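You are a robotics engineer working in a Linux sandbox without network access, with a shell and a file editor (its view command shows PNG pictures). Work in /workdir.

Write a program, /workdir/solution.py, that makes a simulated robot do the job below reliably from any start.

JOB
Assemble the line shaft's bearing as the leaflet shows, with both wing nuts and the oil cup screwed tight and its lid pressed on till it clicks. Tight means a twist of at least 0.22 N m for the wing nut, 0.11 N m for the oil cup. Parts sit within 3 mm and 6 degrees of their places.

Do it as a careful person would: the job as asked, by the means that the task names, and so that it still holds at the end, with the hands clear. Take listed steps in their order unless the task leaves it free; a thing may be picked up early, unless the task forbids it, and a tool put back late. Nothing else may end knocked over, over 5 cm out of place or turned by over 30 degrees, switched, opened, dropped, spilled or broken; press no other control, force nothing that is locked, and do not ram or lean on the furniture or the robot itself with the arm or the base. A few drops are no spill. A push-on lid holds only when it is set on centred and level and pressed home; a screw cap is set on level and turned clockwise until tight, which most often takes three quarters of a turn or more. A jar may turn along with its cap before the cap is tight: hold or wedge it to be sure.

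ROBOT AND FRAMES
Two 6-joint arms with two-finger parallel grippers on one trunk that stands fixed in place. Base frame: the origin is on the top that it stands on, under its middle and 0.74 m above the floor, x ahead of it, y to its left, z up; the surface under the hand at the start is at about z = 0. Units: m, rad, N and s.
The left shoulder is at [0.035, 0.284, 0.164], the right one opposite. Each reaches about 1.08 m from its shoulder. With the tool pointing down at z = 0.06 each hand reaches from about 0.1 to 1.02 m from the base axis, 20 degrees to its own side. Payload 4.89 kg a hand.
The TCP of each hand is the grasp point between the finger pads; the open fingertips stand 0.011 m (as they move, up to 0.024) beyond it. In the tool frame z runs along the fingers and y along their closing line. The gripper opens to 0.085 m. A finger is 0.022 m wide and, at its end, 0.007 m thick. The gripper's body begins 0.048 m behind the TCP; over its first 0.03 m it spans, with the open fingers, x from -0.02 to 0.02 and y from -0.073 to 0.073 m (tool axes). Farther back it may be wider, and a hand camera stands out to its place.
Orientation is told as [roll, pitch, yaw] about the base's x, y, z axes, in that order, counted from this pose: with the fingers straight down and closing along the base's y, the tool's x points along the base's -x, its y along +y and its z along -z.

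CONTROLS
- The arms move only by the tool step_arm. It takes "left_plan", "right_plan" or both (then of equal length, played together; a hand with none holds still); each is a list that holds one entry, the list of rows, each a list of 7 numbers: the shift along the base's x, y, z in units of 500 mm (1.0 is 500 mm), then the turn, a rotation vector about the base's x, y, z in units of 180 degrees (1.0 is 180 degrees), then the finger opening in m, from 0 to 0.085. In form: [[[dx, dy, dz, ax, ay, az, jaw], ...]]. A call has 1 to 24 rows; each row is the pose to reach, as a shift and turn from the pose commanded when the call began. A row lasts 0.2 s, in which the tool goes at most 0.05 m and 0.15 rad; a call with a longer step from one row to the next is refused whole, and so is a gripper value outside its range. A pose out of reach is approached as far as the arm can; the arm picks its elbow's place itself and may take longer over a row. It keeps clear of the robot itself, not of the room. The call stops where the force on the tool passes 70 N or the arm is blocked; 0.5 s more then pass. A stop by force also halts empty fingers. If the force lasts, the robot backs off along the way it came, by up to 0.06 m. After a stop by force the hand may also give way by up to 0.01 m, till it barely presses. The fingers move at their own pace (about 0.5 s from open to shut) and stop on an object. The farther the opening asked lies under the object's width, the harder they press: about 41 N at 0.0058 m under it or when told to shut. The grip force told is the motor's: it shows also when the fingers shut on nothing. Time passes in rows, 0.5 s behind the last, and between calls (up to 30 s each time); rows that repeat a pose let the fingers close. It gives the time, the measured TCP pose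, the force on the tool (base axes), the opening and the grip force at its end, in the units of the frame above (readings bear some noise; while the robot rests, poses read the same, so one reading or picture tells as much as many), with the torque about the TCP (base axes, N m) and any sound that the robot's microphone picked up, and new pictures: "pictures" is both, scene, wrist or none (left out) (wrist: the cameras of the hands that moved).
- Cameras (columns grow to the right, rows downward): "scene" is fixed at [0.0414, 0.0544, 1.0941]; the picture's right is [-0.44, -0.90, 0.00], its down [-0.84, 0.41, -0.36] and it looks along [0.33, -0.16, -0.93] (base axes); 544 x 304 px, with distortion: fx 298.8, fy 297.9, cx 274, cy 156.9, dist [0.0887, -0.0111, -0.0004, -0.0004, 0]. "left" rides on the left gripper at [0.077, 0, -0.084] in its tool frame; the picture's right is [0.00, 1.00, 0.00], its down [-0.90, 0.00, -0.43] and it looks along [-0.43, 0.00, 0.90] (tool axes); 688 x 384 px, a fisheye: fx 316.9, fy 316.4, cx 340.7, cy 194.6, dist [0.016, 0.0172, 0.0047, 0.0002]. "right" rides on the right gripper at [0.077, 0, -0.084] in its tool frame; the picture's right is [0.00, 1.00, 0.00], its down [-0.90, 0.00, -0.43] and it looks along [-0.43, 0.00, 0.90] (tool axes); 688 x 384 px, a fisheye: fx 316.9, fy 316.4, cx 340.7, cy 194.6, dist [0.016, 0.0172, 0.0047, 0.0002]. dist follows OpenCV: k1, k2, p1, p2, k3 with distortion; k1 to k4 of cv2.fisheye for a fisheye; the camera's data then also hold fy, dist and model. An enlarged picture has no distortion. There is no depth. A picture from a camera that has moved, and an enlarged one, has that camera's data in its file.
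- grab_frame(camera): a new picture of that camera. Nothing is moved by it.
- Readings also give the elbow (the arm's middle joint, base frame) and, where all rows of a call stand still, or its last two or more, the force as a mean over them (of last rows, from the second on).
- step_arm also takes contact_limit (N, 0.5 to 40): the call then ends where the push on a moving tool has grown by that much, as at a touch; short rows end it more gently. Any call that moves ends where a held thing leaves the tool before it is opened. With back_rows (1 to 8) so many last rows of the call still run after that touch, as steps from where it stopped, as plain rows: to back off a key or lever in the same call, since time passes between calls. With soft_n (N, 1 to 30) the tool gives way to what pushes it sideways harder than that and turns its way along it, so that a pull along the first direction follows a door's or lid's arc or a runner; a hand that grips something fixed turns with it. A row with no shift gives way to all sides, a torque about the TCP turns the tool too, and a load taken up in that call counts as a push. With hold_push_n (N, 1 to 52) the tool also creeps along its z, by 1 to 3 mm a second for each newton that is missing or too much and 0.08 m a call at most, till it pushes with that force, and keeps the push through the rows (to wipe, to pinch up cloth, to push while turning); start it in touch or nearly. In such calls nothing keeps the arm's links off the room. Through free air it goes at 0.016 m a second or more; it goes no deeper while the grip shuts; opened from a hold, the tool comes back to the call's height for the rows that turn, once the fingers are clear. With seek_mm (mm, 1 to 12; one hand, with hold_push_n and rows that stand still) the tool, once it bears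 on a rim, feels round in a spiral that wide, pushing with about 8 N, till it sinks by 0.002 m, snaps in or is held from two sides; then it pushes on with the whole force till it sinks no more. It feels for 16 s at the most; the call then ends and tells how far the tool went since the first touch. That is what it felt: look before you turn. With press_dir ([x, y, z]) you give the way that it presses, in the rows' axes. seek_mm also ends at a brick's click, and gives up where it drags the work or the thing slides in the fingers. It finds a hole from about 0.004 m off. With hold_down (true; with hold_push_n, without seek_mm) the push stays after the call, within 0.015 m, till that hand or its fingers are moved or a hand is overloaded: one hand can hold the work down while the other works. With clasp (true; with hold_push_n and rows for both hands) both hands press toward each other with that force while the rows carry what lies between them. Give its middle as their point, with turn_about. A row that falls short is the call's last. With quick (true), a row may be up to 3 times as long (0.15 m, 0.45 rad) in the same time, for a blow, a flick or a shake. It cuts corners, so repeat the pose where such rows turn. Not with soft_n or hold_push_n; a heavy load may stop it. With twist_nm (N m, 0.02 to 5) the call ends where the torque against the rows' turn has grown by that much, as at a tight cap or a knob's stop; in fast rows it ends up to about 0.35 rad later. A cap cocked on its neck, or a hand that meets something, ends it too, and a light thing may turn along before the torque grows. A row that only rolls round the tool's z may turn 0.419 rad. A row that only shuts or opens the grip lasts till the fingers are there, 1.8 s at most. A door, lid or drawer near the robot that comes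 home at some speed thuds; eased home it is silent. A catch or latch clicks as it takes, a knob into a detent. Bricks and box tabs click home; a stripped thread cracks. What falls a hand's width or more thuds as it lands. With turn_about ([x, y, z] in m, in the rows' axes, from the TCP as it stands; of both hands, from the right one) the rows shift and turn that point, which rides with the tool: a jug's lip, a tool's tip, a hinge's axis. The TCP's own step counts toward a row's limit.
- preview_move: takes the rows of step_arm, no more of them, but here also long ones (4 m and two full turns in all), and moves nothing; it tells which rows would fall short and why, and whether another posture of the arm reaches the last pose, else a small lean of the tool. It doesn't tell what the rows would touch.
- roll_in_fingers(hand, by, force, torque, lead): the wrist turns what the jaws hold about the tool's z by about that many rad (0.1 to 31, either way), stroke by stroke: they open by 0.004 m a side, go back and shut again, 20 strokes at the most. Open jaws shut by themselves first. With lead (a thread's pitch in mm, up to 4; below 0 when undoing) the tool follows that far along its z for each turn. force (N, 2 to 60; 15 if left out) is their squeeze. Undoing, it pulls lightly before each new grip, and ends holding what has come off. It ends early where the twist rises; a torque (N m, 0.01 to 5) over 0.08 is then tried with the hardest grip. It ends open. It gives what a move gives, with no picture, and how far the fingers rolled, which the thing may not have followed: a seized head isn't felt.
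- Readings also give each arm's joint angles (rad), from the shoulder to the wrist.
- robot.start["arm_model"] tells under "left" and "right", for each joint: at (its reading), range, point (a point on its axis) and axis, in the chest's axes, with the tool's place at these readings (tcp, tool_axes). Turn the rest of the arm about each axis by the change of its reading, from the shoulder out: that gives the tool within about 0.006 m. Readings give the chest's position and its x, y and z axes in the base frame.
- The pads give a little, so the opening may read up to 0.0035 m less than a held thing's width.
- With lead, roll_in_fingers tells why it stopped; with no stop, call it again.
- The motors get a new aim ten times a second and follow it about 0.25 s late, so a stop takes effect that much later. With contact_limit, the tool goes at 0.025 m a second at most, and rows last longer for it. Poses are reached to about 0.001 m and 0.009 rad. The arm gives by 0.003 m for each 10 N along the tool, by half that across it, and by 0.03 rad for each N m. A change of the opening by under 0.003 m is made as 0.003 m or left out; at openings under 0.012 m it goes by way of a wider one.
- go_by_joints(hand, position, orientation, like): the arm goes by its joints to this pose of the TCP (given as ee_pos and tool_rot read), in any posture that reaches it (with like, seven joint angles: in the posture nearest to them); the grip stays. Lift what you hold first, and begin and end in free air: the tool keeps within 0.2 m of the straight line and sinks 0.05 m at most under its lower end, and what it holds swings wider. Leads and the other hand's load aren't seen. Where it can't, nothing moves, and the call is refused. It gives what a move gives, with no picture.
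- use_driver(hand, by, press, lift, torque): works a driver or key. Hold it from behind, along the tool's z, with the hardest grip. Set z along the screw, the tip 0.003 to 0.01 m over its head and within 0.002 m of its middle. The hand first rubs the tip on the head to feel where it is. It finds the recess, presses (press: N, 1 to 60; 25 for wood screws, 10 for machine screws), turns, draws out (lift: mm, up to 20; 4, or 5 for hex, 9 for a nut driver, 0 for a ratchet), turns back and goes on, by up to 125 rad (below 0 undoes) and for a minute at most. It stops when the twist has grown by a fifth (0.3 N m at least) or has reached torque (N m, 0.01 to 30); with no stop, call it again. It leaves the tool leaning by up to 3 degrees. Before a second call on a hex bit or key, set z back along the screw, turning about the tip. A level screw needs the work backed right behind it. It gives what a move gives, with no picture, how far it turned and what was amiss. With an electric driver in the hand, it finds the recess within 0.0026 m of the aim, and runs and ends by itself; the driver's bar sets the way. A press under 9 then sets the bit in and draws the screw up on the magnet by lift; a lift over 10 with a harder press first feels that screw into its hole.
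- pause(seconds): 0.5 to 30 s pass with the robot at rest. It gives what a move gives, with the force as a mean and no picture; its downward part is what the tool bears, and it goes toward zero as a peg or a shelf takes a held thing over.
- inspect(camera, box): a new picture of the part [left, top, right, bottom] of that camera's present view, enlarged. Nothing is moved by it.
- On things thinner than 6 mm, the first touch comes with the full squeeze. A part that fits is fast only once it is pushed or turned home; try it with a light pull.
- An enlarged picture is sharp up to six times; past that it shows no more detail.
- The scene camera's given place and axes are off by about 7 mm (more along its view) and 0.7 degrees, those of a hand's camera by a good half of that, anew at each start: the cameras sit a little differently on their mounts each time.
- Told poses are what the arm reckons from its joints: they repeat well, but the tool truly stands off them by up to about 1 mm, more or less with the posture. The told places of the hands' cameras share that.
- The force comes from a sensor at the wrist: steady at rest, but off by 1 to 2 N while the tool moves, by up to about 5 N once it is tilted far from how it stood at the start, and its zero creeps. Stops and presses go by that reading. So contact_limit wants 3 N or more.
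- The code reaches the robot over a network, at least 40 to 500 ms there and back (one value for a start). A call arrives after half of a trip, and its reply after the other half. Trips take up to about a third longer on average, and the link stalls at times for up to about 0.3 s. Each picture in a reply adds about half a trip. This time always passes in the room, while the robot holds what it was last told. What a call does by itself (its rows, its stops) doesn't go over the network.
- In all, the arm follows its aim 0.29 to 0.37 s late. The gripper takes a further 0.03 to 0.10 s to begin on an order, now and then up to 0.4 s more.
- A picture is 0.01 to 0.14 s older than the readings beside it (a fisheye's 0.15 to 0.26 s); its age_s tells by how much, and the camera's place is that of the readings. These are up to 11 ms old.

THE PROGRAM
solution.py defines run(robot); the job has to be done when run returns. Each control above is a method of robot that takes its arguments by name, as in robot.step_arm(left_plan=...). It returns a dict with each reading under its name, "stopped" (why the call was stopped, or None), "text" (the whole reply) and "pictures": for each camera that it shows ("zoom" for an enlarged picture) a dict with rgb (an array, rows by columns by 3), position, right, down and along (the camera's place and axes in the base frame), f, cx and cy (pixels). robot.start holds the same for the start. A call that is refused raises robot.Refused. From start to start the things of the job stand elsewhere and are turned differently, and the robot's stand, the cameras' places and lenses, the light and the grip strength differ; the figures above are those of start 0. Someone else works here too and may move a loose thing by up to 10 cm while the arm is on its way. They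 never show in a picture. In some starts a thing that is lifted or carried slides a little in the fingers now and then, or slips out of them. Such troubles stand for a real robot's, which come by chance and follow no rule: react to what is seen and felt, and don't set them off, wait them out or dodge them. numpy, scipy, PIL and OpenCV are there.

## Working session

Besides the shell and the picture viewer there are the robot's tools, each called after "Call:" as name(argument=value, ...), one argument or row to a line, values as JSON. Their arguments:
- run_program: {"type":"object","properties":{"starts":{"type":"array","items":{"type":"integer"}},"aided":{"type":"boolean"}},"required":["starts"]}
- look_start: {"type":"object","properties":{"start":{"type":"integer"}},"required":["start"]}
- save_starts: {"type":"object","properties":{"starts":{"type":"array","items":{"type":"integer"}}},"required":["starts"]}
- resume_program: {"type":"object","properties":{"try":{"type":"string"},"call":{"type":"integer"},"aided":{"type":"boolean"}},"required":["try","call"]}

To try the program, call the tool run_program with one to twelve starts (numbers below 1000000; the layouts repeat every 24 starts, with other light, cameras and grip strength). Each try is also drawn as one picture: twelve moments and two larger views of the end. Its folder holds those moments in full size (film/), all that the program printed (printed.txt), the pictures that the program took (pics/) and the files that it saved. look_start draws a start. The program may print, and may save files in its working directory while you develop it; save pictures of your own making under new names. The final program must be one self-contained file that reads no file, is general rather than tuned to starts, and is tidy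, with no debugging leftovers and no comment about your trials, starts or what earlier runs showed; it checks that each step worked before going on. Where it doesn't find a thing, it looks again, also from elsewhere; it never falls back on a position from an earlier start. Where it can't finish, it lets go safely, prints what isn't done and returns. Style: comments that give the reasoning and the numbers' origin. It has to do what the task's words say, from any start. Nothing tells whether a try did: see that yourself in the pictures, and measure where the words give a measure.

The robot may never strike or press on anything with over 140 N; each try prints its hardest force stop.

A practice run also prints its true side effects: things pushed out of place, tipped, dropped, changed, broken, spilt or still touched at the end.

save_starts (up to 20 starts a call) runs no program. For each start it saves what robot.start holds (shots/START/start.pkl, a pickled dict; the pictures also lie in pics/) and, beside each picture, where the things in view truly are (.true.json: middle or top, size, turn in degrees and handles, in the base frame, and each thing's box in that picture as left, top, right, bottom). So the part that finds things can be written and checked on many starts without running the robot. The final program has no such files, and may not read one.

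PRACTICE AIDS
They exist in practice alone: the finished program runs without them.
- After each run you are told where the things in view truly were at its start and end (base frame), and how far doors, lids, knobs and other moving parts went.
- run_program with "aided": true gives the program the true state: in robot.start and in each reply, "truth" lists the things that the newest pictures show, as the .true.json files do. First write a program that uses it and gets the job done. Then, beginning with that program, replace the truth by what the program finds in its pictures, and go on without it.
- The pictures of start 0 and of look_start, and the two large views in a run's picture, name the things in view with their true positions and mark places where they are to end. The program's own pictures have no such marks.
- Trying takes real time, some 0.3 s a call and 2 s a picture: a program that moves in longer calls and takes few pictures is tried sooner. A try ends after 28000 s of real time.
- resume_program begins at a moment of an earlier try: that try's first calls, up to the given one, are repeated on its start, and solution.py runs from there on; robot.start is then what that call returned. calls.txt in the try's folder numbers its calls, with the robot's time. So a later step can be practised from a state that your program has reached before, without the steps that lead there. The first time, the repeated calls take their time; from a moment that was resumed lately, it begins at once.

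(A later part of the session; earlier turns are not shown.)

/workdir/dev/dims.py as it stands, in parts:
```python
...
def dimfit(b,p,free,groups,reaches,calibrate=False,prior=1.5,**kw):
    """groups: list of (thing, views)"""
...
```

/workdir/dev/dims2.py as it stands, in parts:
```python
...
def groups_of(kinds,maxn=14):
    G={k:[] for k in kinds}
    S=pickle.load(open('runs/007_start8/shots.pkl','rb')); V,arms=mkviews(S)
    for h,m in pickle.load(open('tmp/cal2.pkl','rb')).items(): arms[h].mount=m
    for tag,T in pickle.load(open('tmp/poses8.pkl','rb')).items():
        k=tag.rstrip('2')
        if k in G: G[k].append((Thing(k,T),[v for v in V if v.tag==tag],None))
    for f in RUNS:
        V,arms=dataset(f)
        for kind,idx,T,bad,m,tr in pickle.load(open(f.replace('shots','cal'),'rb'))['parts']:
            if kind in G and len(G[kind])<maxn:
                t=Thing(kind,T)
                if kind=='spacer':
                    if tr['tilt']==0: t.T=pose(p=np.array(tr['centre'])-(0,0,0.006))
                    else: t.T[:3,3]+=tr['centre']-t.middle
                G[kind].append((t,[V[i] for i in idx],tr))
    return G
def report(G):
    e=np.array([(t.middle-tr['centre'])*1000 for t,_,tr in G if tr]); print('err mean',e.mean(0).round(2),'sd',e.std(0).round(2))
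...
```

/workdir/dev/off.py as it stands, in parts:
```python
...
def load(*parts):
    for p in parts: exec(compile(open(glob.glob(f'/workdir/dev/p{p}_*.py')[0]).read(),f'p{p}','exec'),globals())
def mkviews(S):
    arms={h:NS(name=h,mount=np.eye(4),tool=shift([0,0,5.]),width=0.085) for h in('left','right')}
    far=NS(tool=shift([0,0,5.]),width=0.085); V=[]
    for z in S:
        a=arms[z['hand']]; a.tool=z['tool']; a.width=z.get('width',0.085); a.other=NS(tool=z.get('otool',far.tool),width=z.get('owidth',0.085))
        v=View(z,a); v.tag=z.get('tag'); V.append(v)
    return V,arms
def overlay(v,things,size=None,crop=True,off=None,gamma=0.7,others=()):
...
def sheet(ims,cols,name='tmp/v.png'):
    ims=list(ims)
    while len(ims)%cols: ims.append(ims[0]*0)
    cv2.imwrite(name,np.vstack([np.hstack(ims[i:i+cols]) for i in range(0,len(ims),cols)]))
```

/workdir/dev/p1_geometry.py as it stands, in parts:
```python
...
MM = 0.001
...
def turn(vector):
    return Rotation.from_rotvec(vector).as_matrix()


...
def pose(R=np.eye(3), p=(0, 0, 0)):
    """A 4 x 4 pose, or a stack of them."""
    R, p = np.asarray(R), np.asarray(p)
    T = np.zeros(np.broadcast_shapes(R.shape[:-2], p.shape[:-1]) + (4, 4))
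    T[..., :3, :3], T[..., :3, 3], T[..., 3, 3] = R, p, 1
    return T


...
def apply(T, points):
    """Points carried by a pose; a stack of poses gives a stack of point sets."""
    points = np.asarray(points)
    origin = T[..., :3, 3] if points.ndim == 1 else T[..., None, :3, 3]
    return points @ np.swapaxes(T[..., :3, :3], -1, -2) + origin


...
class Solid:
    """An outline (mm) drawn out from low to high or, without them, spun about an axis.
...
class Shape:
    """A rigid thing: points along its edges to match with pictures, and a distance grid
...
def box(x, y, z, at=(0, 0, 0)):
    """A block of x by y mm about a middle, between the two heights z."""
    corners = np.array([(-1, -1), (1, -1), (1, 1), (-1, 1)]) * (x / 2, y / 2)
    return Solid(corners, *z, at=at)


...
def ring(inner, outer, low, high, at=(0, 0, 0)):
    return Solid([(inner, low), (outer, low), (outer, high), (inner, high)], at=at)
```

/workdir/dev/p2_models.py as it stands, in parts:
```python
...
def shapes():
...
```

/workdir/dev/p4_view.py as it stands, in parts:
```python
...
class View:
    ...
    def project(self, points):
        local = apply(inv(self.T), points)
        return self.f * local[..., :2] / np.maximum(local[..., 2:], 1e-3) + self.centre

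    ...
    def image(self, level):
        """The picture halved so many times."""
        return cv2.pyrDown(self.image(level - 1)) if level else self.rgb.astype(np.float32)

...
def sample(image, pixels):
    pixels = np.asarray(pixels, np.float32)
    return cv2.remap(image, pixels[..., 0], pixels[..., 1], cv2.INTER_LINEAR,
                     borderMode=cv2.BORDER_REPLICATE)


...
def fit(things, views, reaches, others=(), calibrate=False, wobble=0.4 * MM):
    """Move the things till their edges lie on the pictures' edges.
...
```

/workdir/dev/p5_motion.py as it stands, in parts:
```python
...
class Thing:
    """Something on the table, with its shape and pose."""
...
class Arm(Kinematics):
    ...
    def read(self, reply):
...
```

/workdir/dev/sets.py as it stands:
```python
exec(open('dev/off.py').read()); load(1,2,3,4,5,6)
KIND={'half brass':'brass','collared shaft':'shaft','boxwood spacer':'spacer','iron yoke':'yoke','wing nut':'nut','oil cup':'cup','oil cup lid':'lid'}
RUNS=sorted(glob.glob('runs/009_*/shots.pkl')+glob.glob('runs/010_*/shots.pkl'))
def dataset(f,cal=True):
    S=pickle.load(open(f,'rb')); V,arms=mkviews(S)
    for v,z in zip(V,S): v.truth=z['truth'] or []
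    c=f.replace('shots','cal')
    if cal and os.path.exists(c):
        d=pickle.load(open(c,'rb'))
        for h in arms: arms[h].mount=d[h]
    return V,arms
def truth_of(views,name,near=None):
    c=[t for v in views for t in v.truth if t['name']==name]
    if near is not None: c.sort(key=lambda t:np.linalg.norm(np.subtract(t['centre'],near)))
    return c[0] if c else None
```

View /workdir/tmp/v.png

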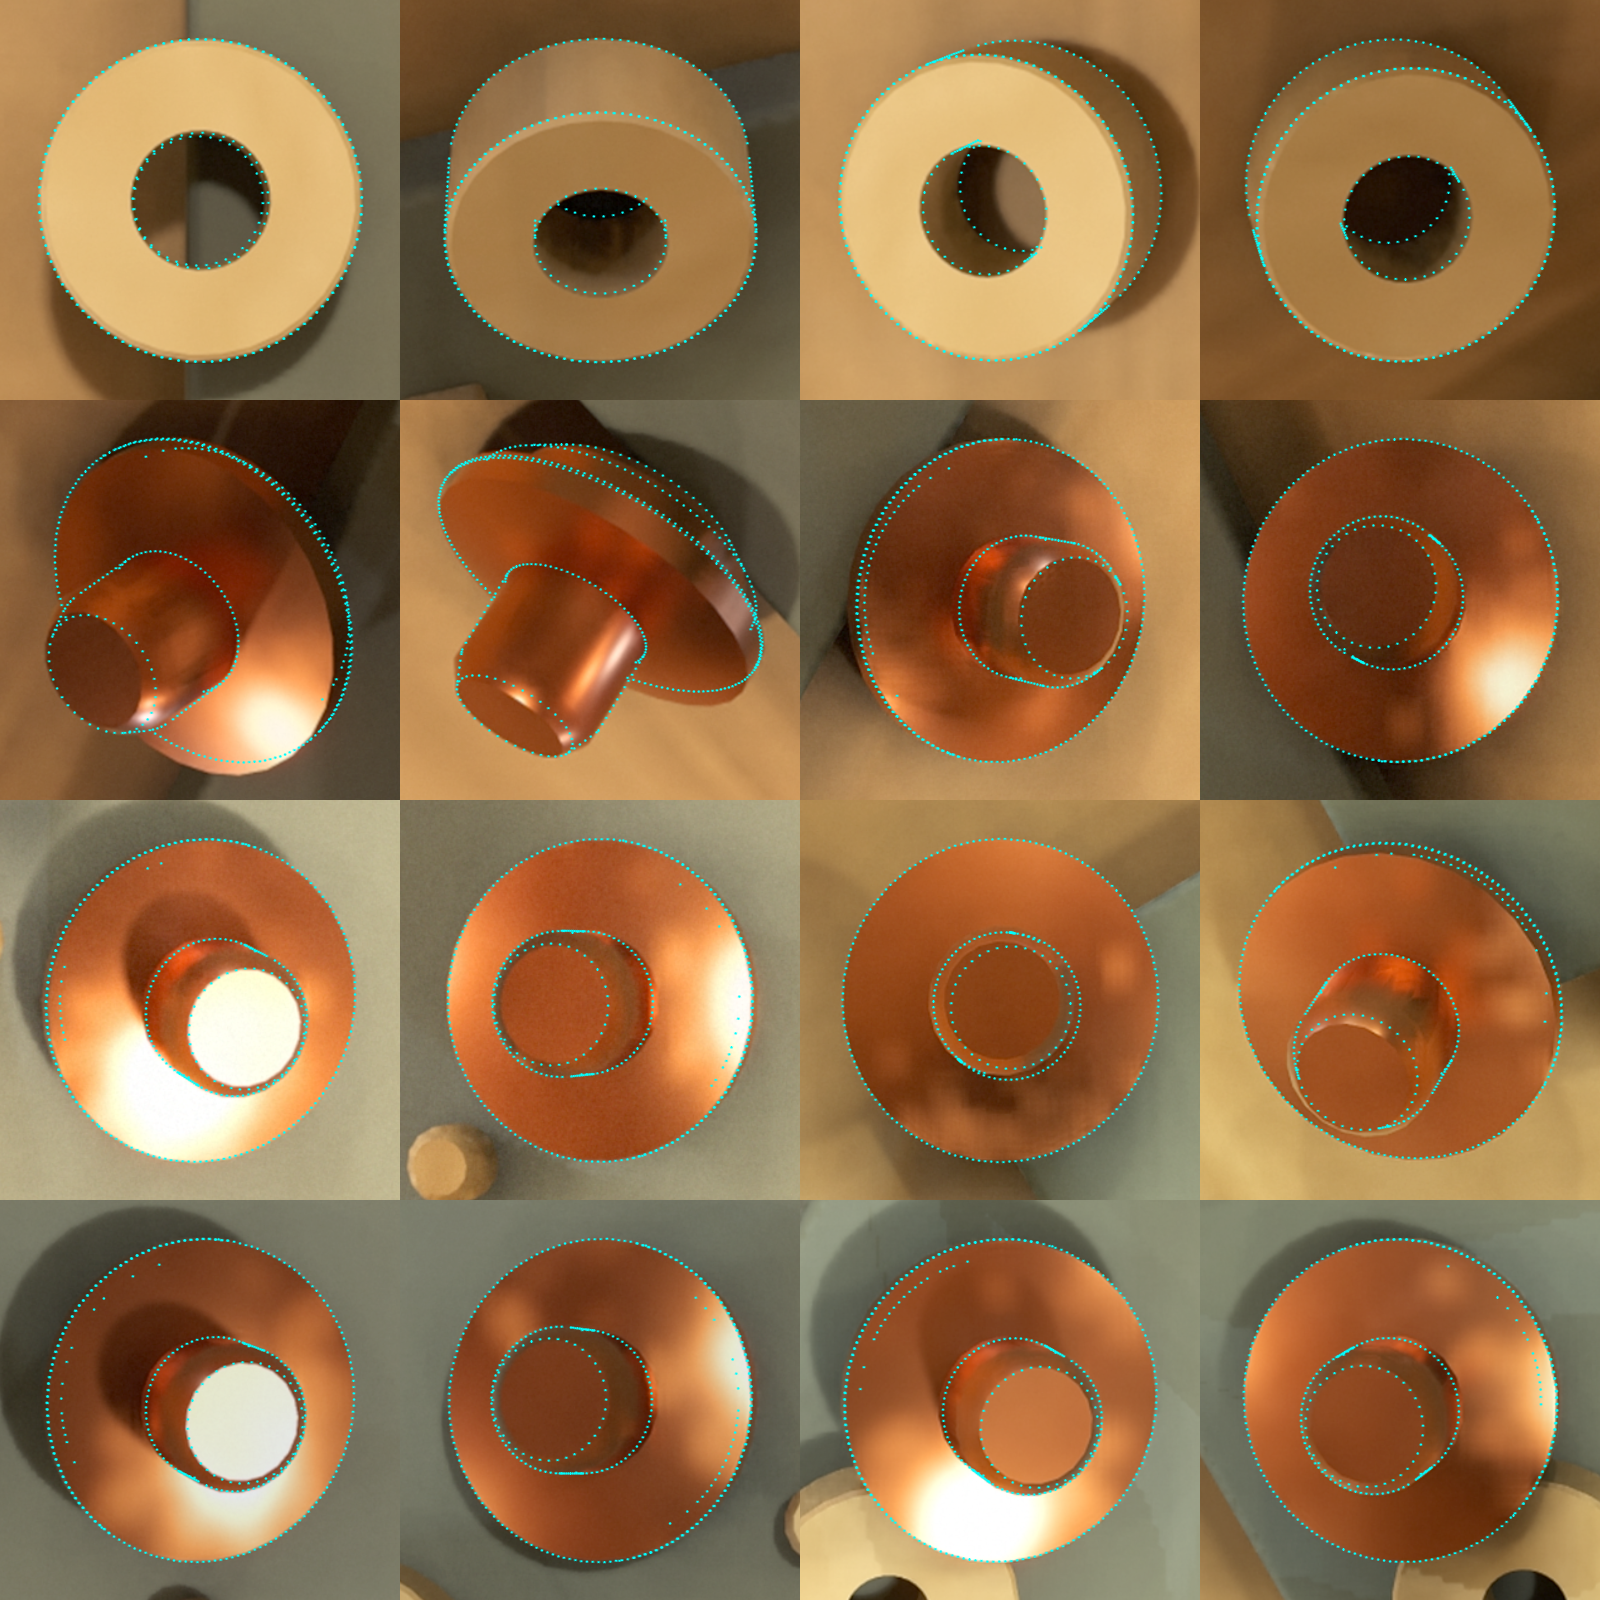

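View /workdir/tmp/w.png

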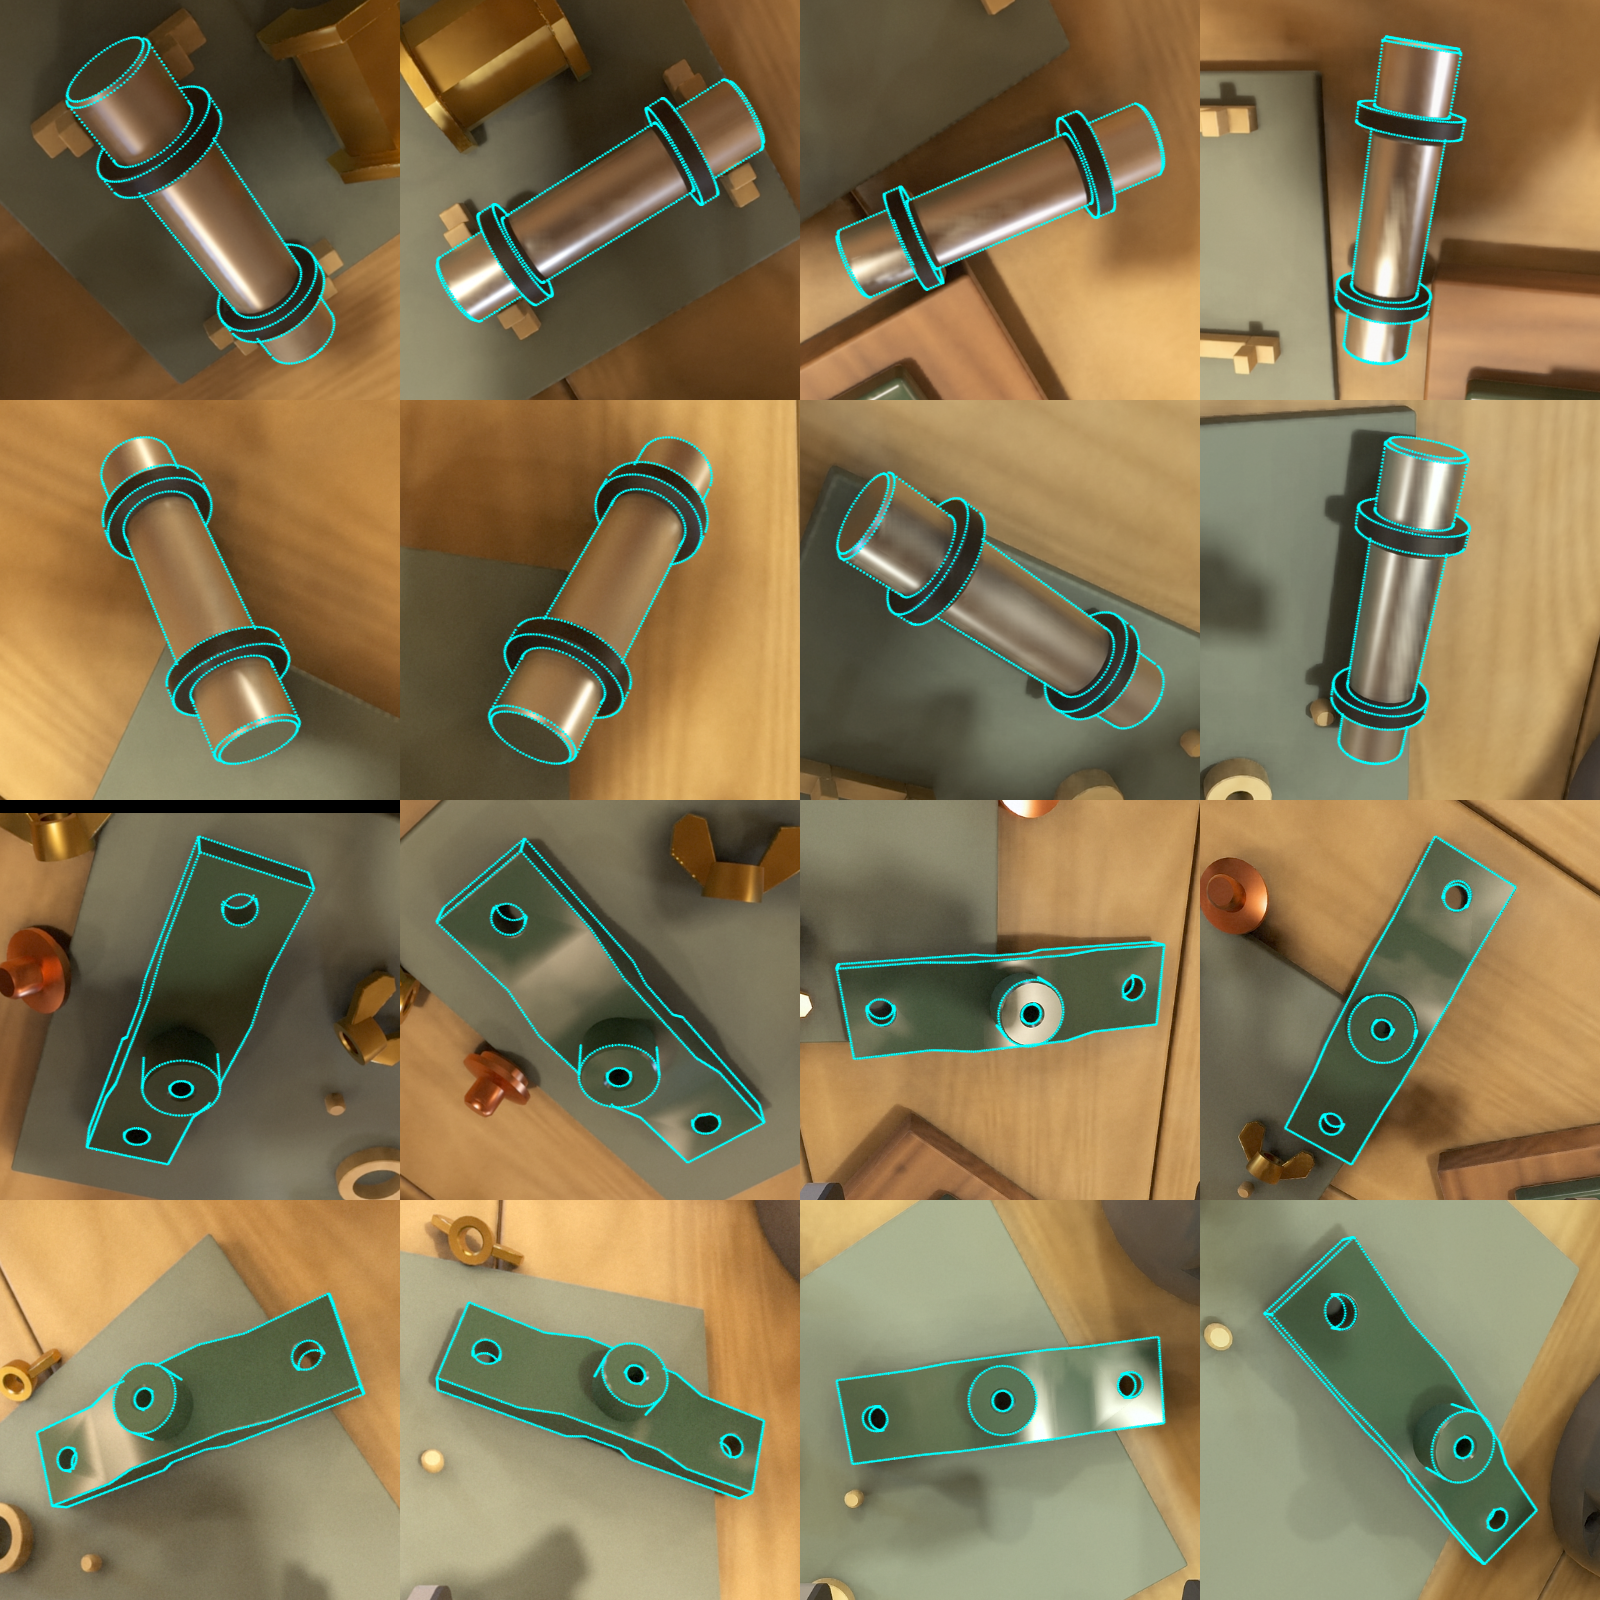

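```bash
cd /workdir && cat > tmp/a.py <<'E'
__name__='x'; exec(open('dev/dims2.py').read())
G=groups_of(['lid','spacer']); kw=dict(voxel=0.35*MM,spacing=0.7*MM)
p=dict(r0=11.5,r1=12.5,z1=1,z2=5,r2=16,z3=8,r3=7,z4=11,r4=7,z5=20,r5=5.6,z6=23)
p=dimfit(lid,p,['r1','z2','r2','z3','r3','z4','r4','z5','r5'],[g[:2] for g in G['lid']],np.array([1.5,1.2,1,0.8,0.7,0.6])*MM,prior=0.7,**kw); report(G['lid'])
t,vs,_=G['lid'][0]
ims=[overlay(v,[t],400,off=o) for v,o in list(zip(vs,t.off))[-4:]]
p=dict(ri=5.5,ro=13,c=0.7,h=12)
p=dimfit(spacer,p,['ri','ro','h'],[g[:2] for g in G['spacer']],np.array([1.5,1.2,1,0.8,0.7,0.6])*MM,prior=0.7,**kw); report(G['spacer'])
t,vs,_=G['spacer'][0]
ims+=[overlay(v,[t],400,off=o) for v,o in list(zip(vs,t.off))[-4:]]
sheet(ims,4)
# boards
S=pickle.load(open('runs/007_start8/shots.pkl','rb')); V,arms=mkviews(S)
for h,m in pickle.load(open('tmp/cal2.pkl','rb')).items(): arms[h].mount=m
shapes()['b']=Shape([box(200,220,(0,10))],voxel=MM,spacing=2*MM); ims=[]
for tag,c,yaw in (('lboard',(0.33,0.235),0),('rboard',(0.336,-0.309),3)):
    vs=[v for v in V if v.tag==tag]; t=Thing('b',pose(turn(np.radians(yaw)*Z),(*c,0)),(0.002,0.002,0.1,0.01,0.01,0.001)); fit([t],vs,np.array([4,3,2,2,1.5,1.5])*MM); print(t.middle,t.match)
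    np.save(f'tmp/{tag}.npy',t.T)
    for v in vs[:2]:
        i,j=np.meshgrid(np.arange(720),np.arange(720),indexing='ij'); P=apply(t.T,np.stack([(360-i)/3000,(360-j)/3000,0.019+0*i],-1).reshape(-1,3)).reshape(720,720,3)
        ims.append(np.uint8(sample(v.image(0),v.project(P)))[:,:,::-1])
sheet(ims,2,'tmp/w.png')
E
python tmp/a.py
```

```text
r1=12.43 z2=6.00 r2=16.02 z3=8.92 r3=6.94 z4=10.96 r4=7.06 z5=20.03 r5=5.49 | match [np.float64(0.79), np.float64(0.84), np.float64(0.85), np.float64(0.89), np.float64(0.86), np.float64(0.86), np.float64(0.83), np.float64(0.86), np.float64(0.84), np.float64(0.84), np.float64(0.86), np.float64(0.78), np.float64(0.8)]
err mean [-0.06 -0.41  0.12] sd [0.42 0.59 0.37]
ri=5.60 ro=13.13 h=12.30 | match [np.float64(0.83), np.float64(0.82), np.float64(0.77), np.float64(0.81), np.float64(0.81), np.float64(0.84), np.float64(0.82), np.float64(0.81), np.float64(0.86), np.float64(0.83), np.float64(0.85), np.float64(0.79), np.float64(0.77), np.float64(0.82)]
err mean [ 0.06 -0.33  0.06] sd [0.6  0.8  0.56]
[0.33001294 0.23429808 0.00358593] 0.8089095575534001
[ 0.33671707 -0.30982571  0.00385103] 0.8498049032120673
```

View /workdir/tmp/v.png

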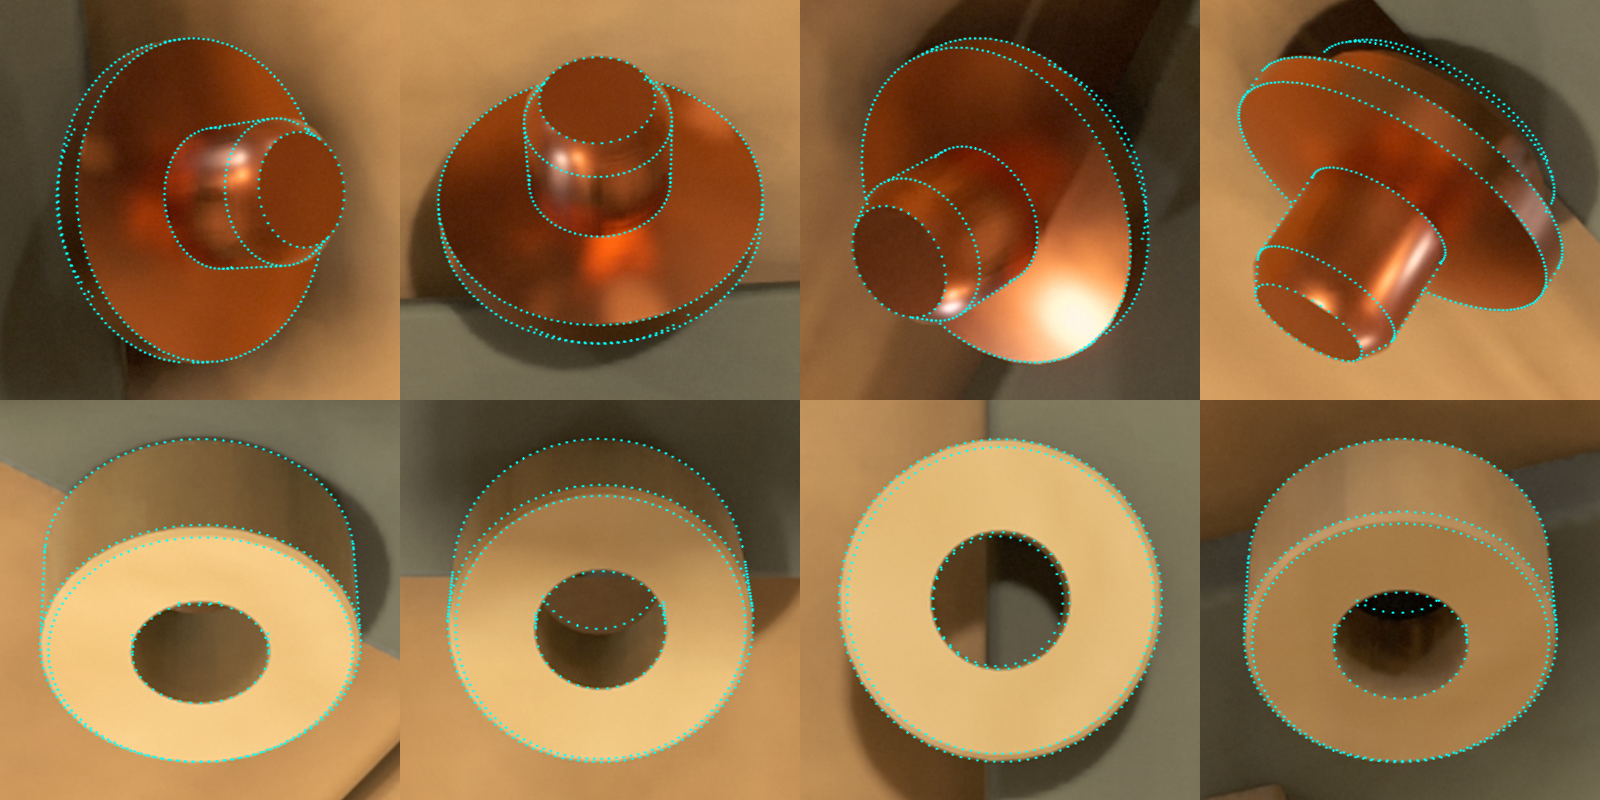

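View /workdir/tmp/w.png

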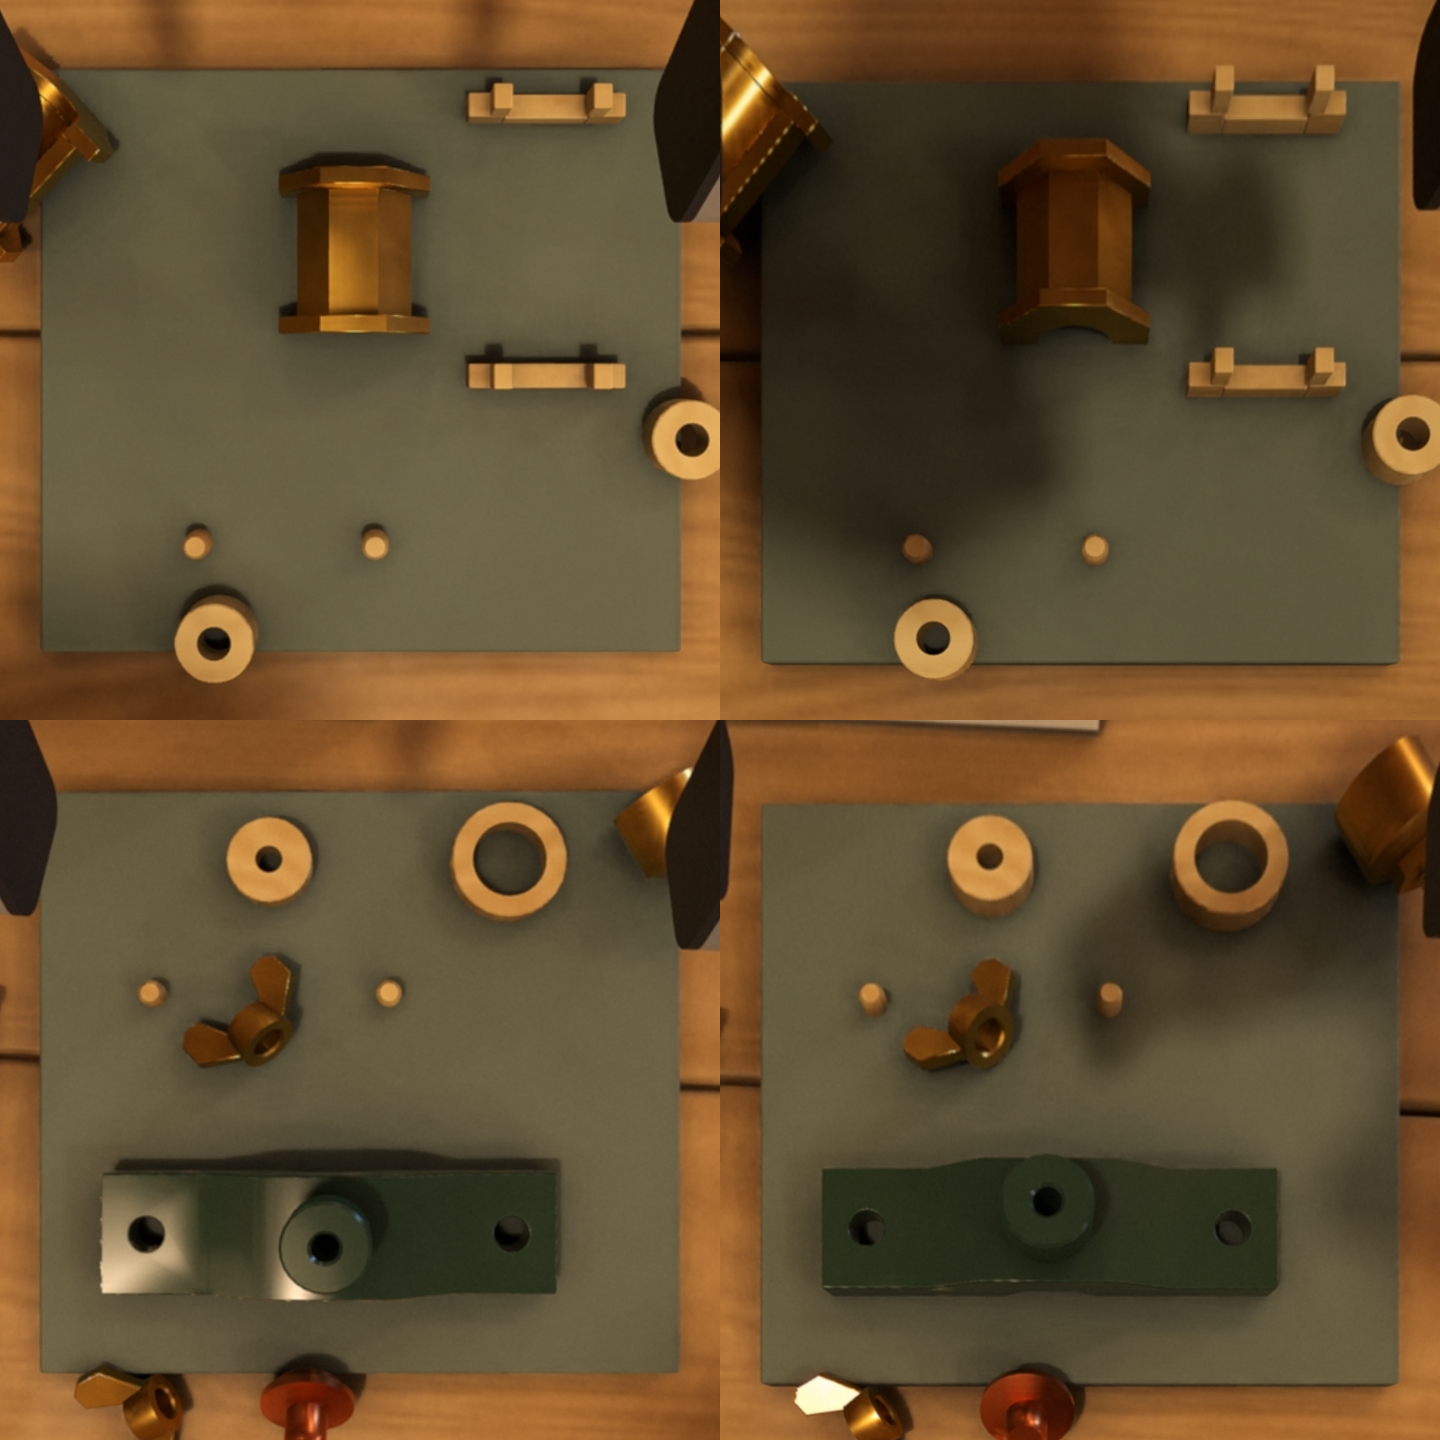

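```bash
cd /workdir && cat > tmp/a.py <<'E'
__name__='x'; exec(open('dev/dims2.py').read())
def peg(p,x,y): return Solid([(0,9),(p.pr,9),(p.pr,p.pz-1.5),(p.pr-1.2,p.pz),(0,p.pz)],at=(x,y,0))
def lb(p):
    s=[box(2*p.bx,2*p.by,(0,10)),peg(p,p.px,p.py1),peg(p,p.px,p.py2)]
    for x in (p.cx1,p.cx2):
        s+=[box(p.cw,p.cl,(9,p.cz),at=(x,p.cy,0))]+[box(p.cw,p.tw,(9,p.tz),at=(x,p.cy+k*p.ty,0)) for k in(-1,1)]
    return s,[]
def rb(p): return [box(2*p.bx,2*p.by,(0,10)),peg(p,p.px,p.py1),peg(p,p.px,p.py2),ring(p.ai,p.ao,9,p.az,at=(p.hx,p.ay,0)),ring(p.bi,p.bo,9,p.bz,at=(p.hx,p.b_y,0))],[]
S=pickle.load(open('runs/007_start8/shots.pkl','rb')); V,arms=mkviews(S)
for h,m in pickle.load(open('tmp/cal2.pkl','rb')).items(): arms[h].mount=m
ims=[]
for tag,b,p,tags in (('lboard',lb,dict(bx=100,by=110,pr=4.7,pz=19,px=-62,py1=55,py2=-5,cx1=85,cx2=-5,cw=8,cl=52,cz=17,cy=-62.5,tw=7,tz=29,ty=16.5),('lboard','brass2','spacer')),('rboard',rb,dict(bx=100,by=110,pr=4.7,pz=19,px=29,py1=70,py2=-10,hx=74,ay=30,b_y=-50,ai=4.3,ao=14,az=20,bi=12.5,bo=19,bz=22),('rboard','yoke','nut'))):
    T=np.load(f'tmp/{tag}.npy'); T[2,3]=0
    t=Thing('lid',T,(0.002,0.002,0.1,0.01,0.01,0.0003)); vs=[v for v in V if v.tag in tags]
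    p=dimfit(b,p,list(p),[(t,vs)],np.array([2.5,2,1.5,1.2,1])*MM,prior=2,voxel=MM,spacing=MM)
    ims+=[overlay(v,[t],500,off=o,crop=False) for v,o in list(zip(vs,t.off))[-3:]]
sheet(ims,3)
ims=[]
for f in RUNS[:6]:
    V,arms=dataset(f); tr=truth_of(V,'bearing leaflet'); print(tr)
    t=Thing('leaflet',pose(turn(np.radians(tr['yaw']+90)*Z),np.array(tr['centre'])*(1,1,0)))
    ims+=[overlay(v,[t],400,crop=False) for v in [v for v in V if v.tag=='wide'][2:4]]
sheet(ims,4,'tmp/w.png')
E
python tmp/a.py
```

```text
bx=99.36 by=109.32 pr=4.65 pz=18.83? px=-61.76 py1=55.00 py2=-4.78 cx1=84.33 cx2=-4.83 cw=8.13 cl=51.73 cz=19.14 cy=-61.57 tw=5.65 tz=29.59 ty=16.08 | match [np.float64(0.69)]
bx=99.87 by=109.87 pr=4.25 pz=18.22 px=29.99 py1=70.23 py2=-9.79 hx=74.03 ay=30.16 b_y=-49.89 ai=4.14 ao=14.16 az=19.76 bi=11.99 bo=19.17 bz=19.85 | match [np.float64(0.81)]
{'name': 'bearing leaflet', 'centre': [0.602, 0.032, 0.133], 'size': [0.42, 0.193, 0.265], 'yaw': -84.0, 'tilt': 0, 'foot_top_z': [0.0, 0.265]}
{'name': 'bearing leaflet', 'centre': [0.546, 0.052, 0.133], 'size': [0.42, 0.193, 0.265], 'yaw': -99.0, 'tilt': 0, 'foot_top_z': [0.0, 0.265]}
{'name': 'bearing leaflet', 'centre': [0.535, -0.076, 0.133], 'size': [0.42, 0.193, 0.265], 'yaw': -87.0, 'tilt': 0, 'foot_top_z': [0.0, 0.265]}
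{'name': 'bearing leaflet', 'centre': [0.581, 0.056, 0.133], 'size': [0.42, 0.193, 0.265], 'yaw': -87.0, 'tilt': 0, 'foot_top_z': [0.0, 0.265]}
{'name': 'bearing leaflet', 'centre': [0.535, -0.024, 0.133], 'size': [0.42, 0.193, 0.265], 'yaw': -99.0, 'tilt': 0, 'foot_top_z': [0.0, 0.265]}
{'name': 'bearing leaflet', 'centre': [0.589, -0.069, 0.133], 'size': [0.42, 0.193, 0.265], 'yaw': -81.0, 'tilt': 0, 'foot_top_z': [0.0, 0.265]}
```

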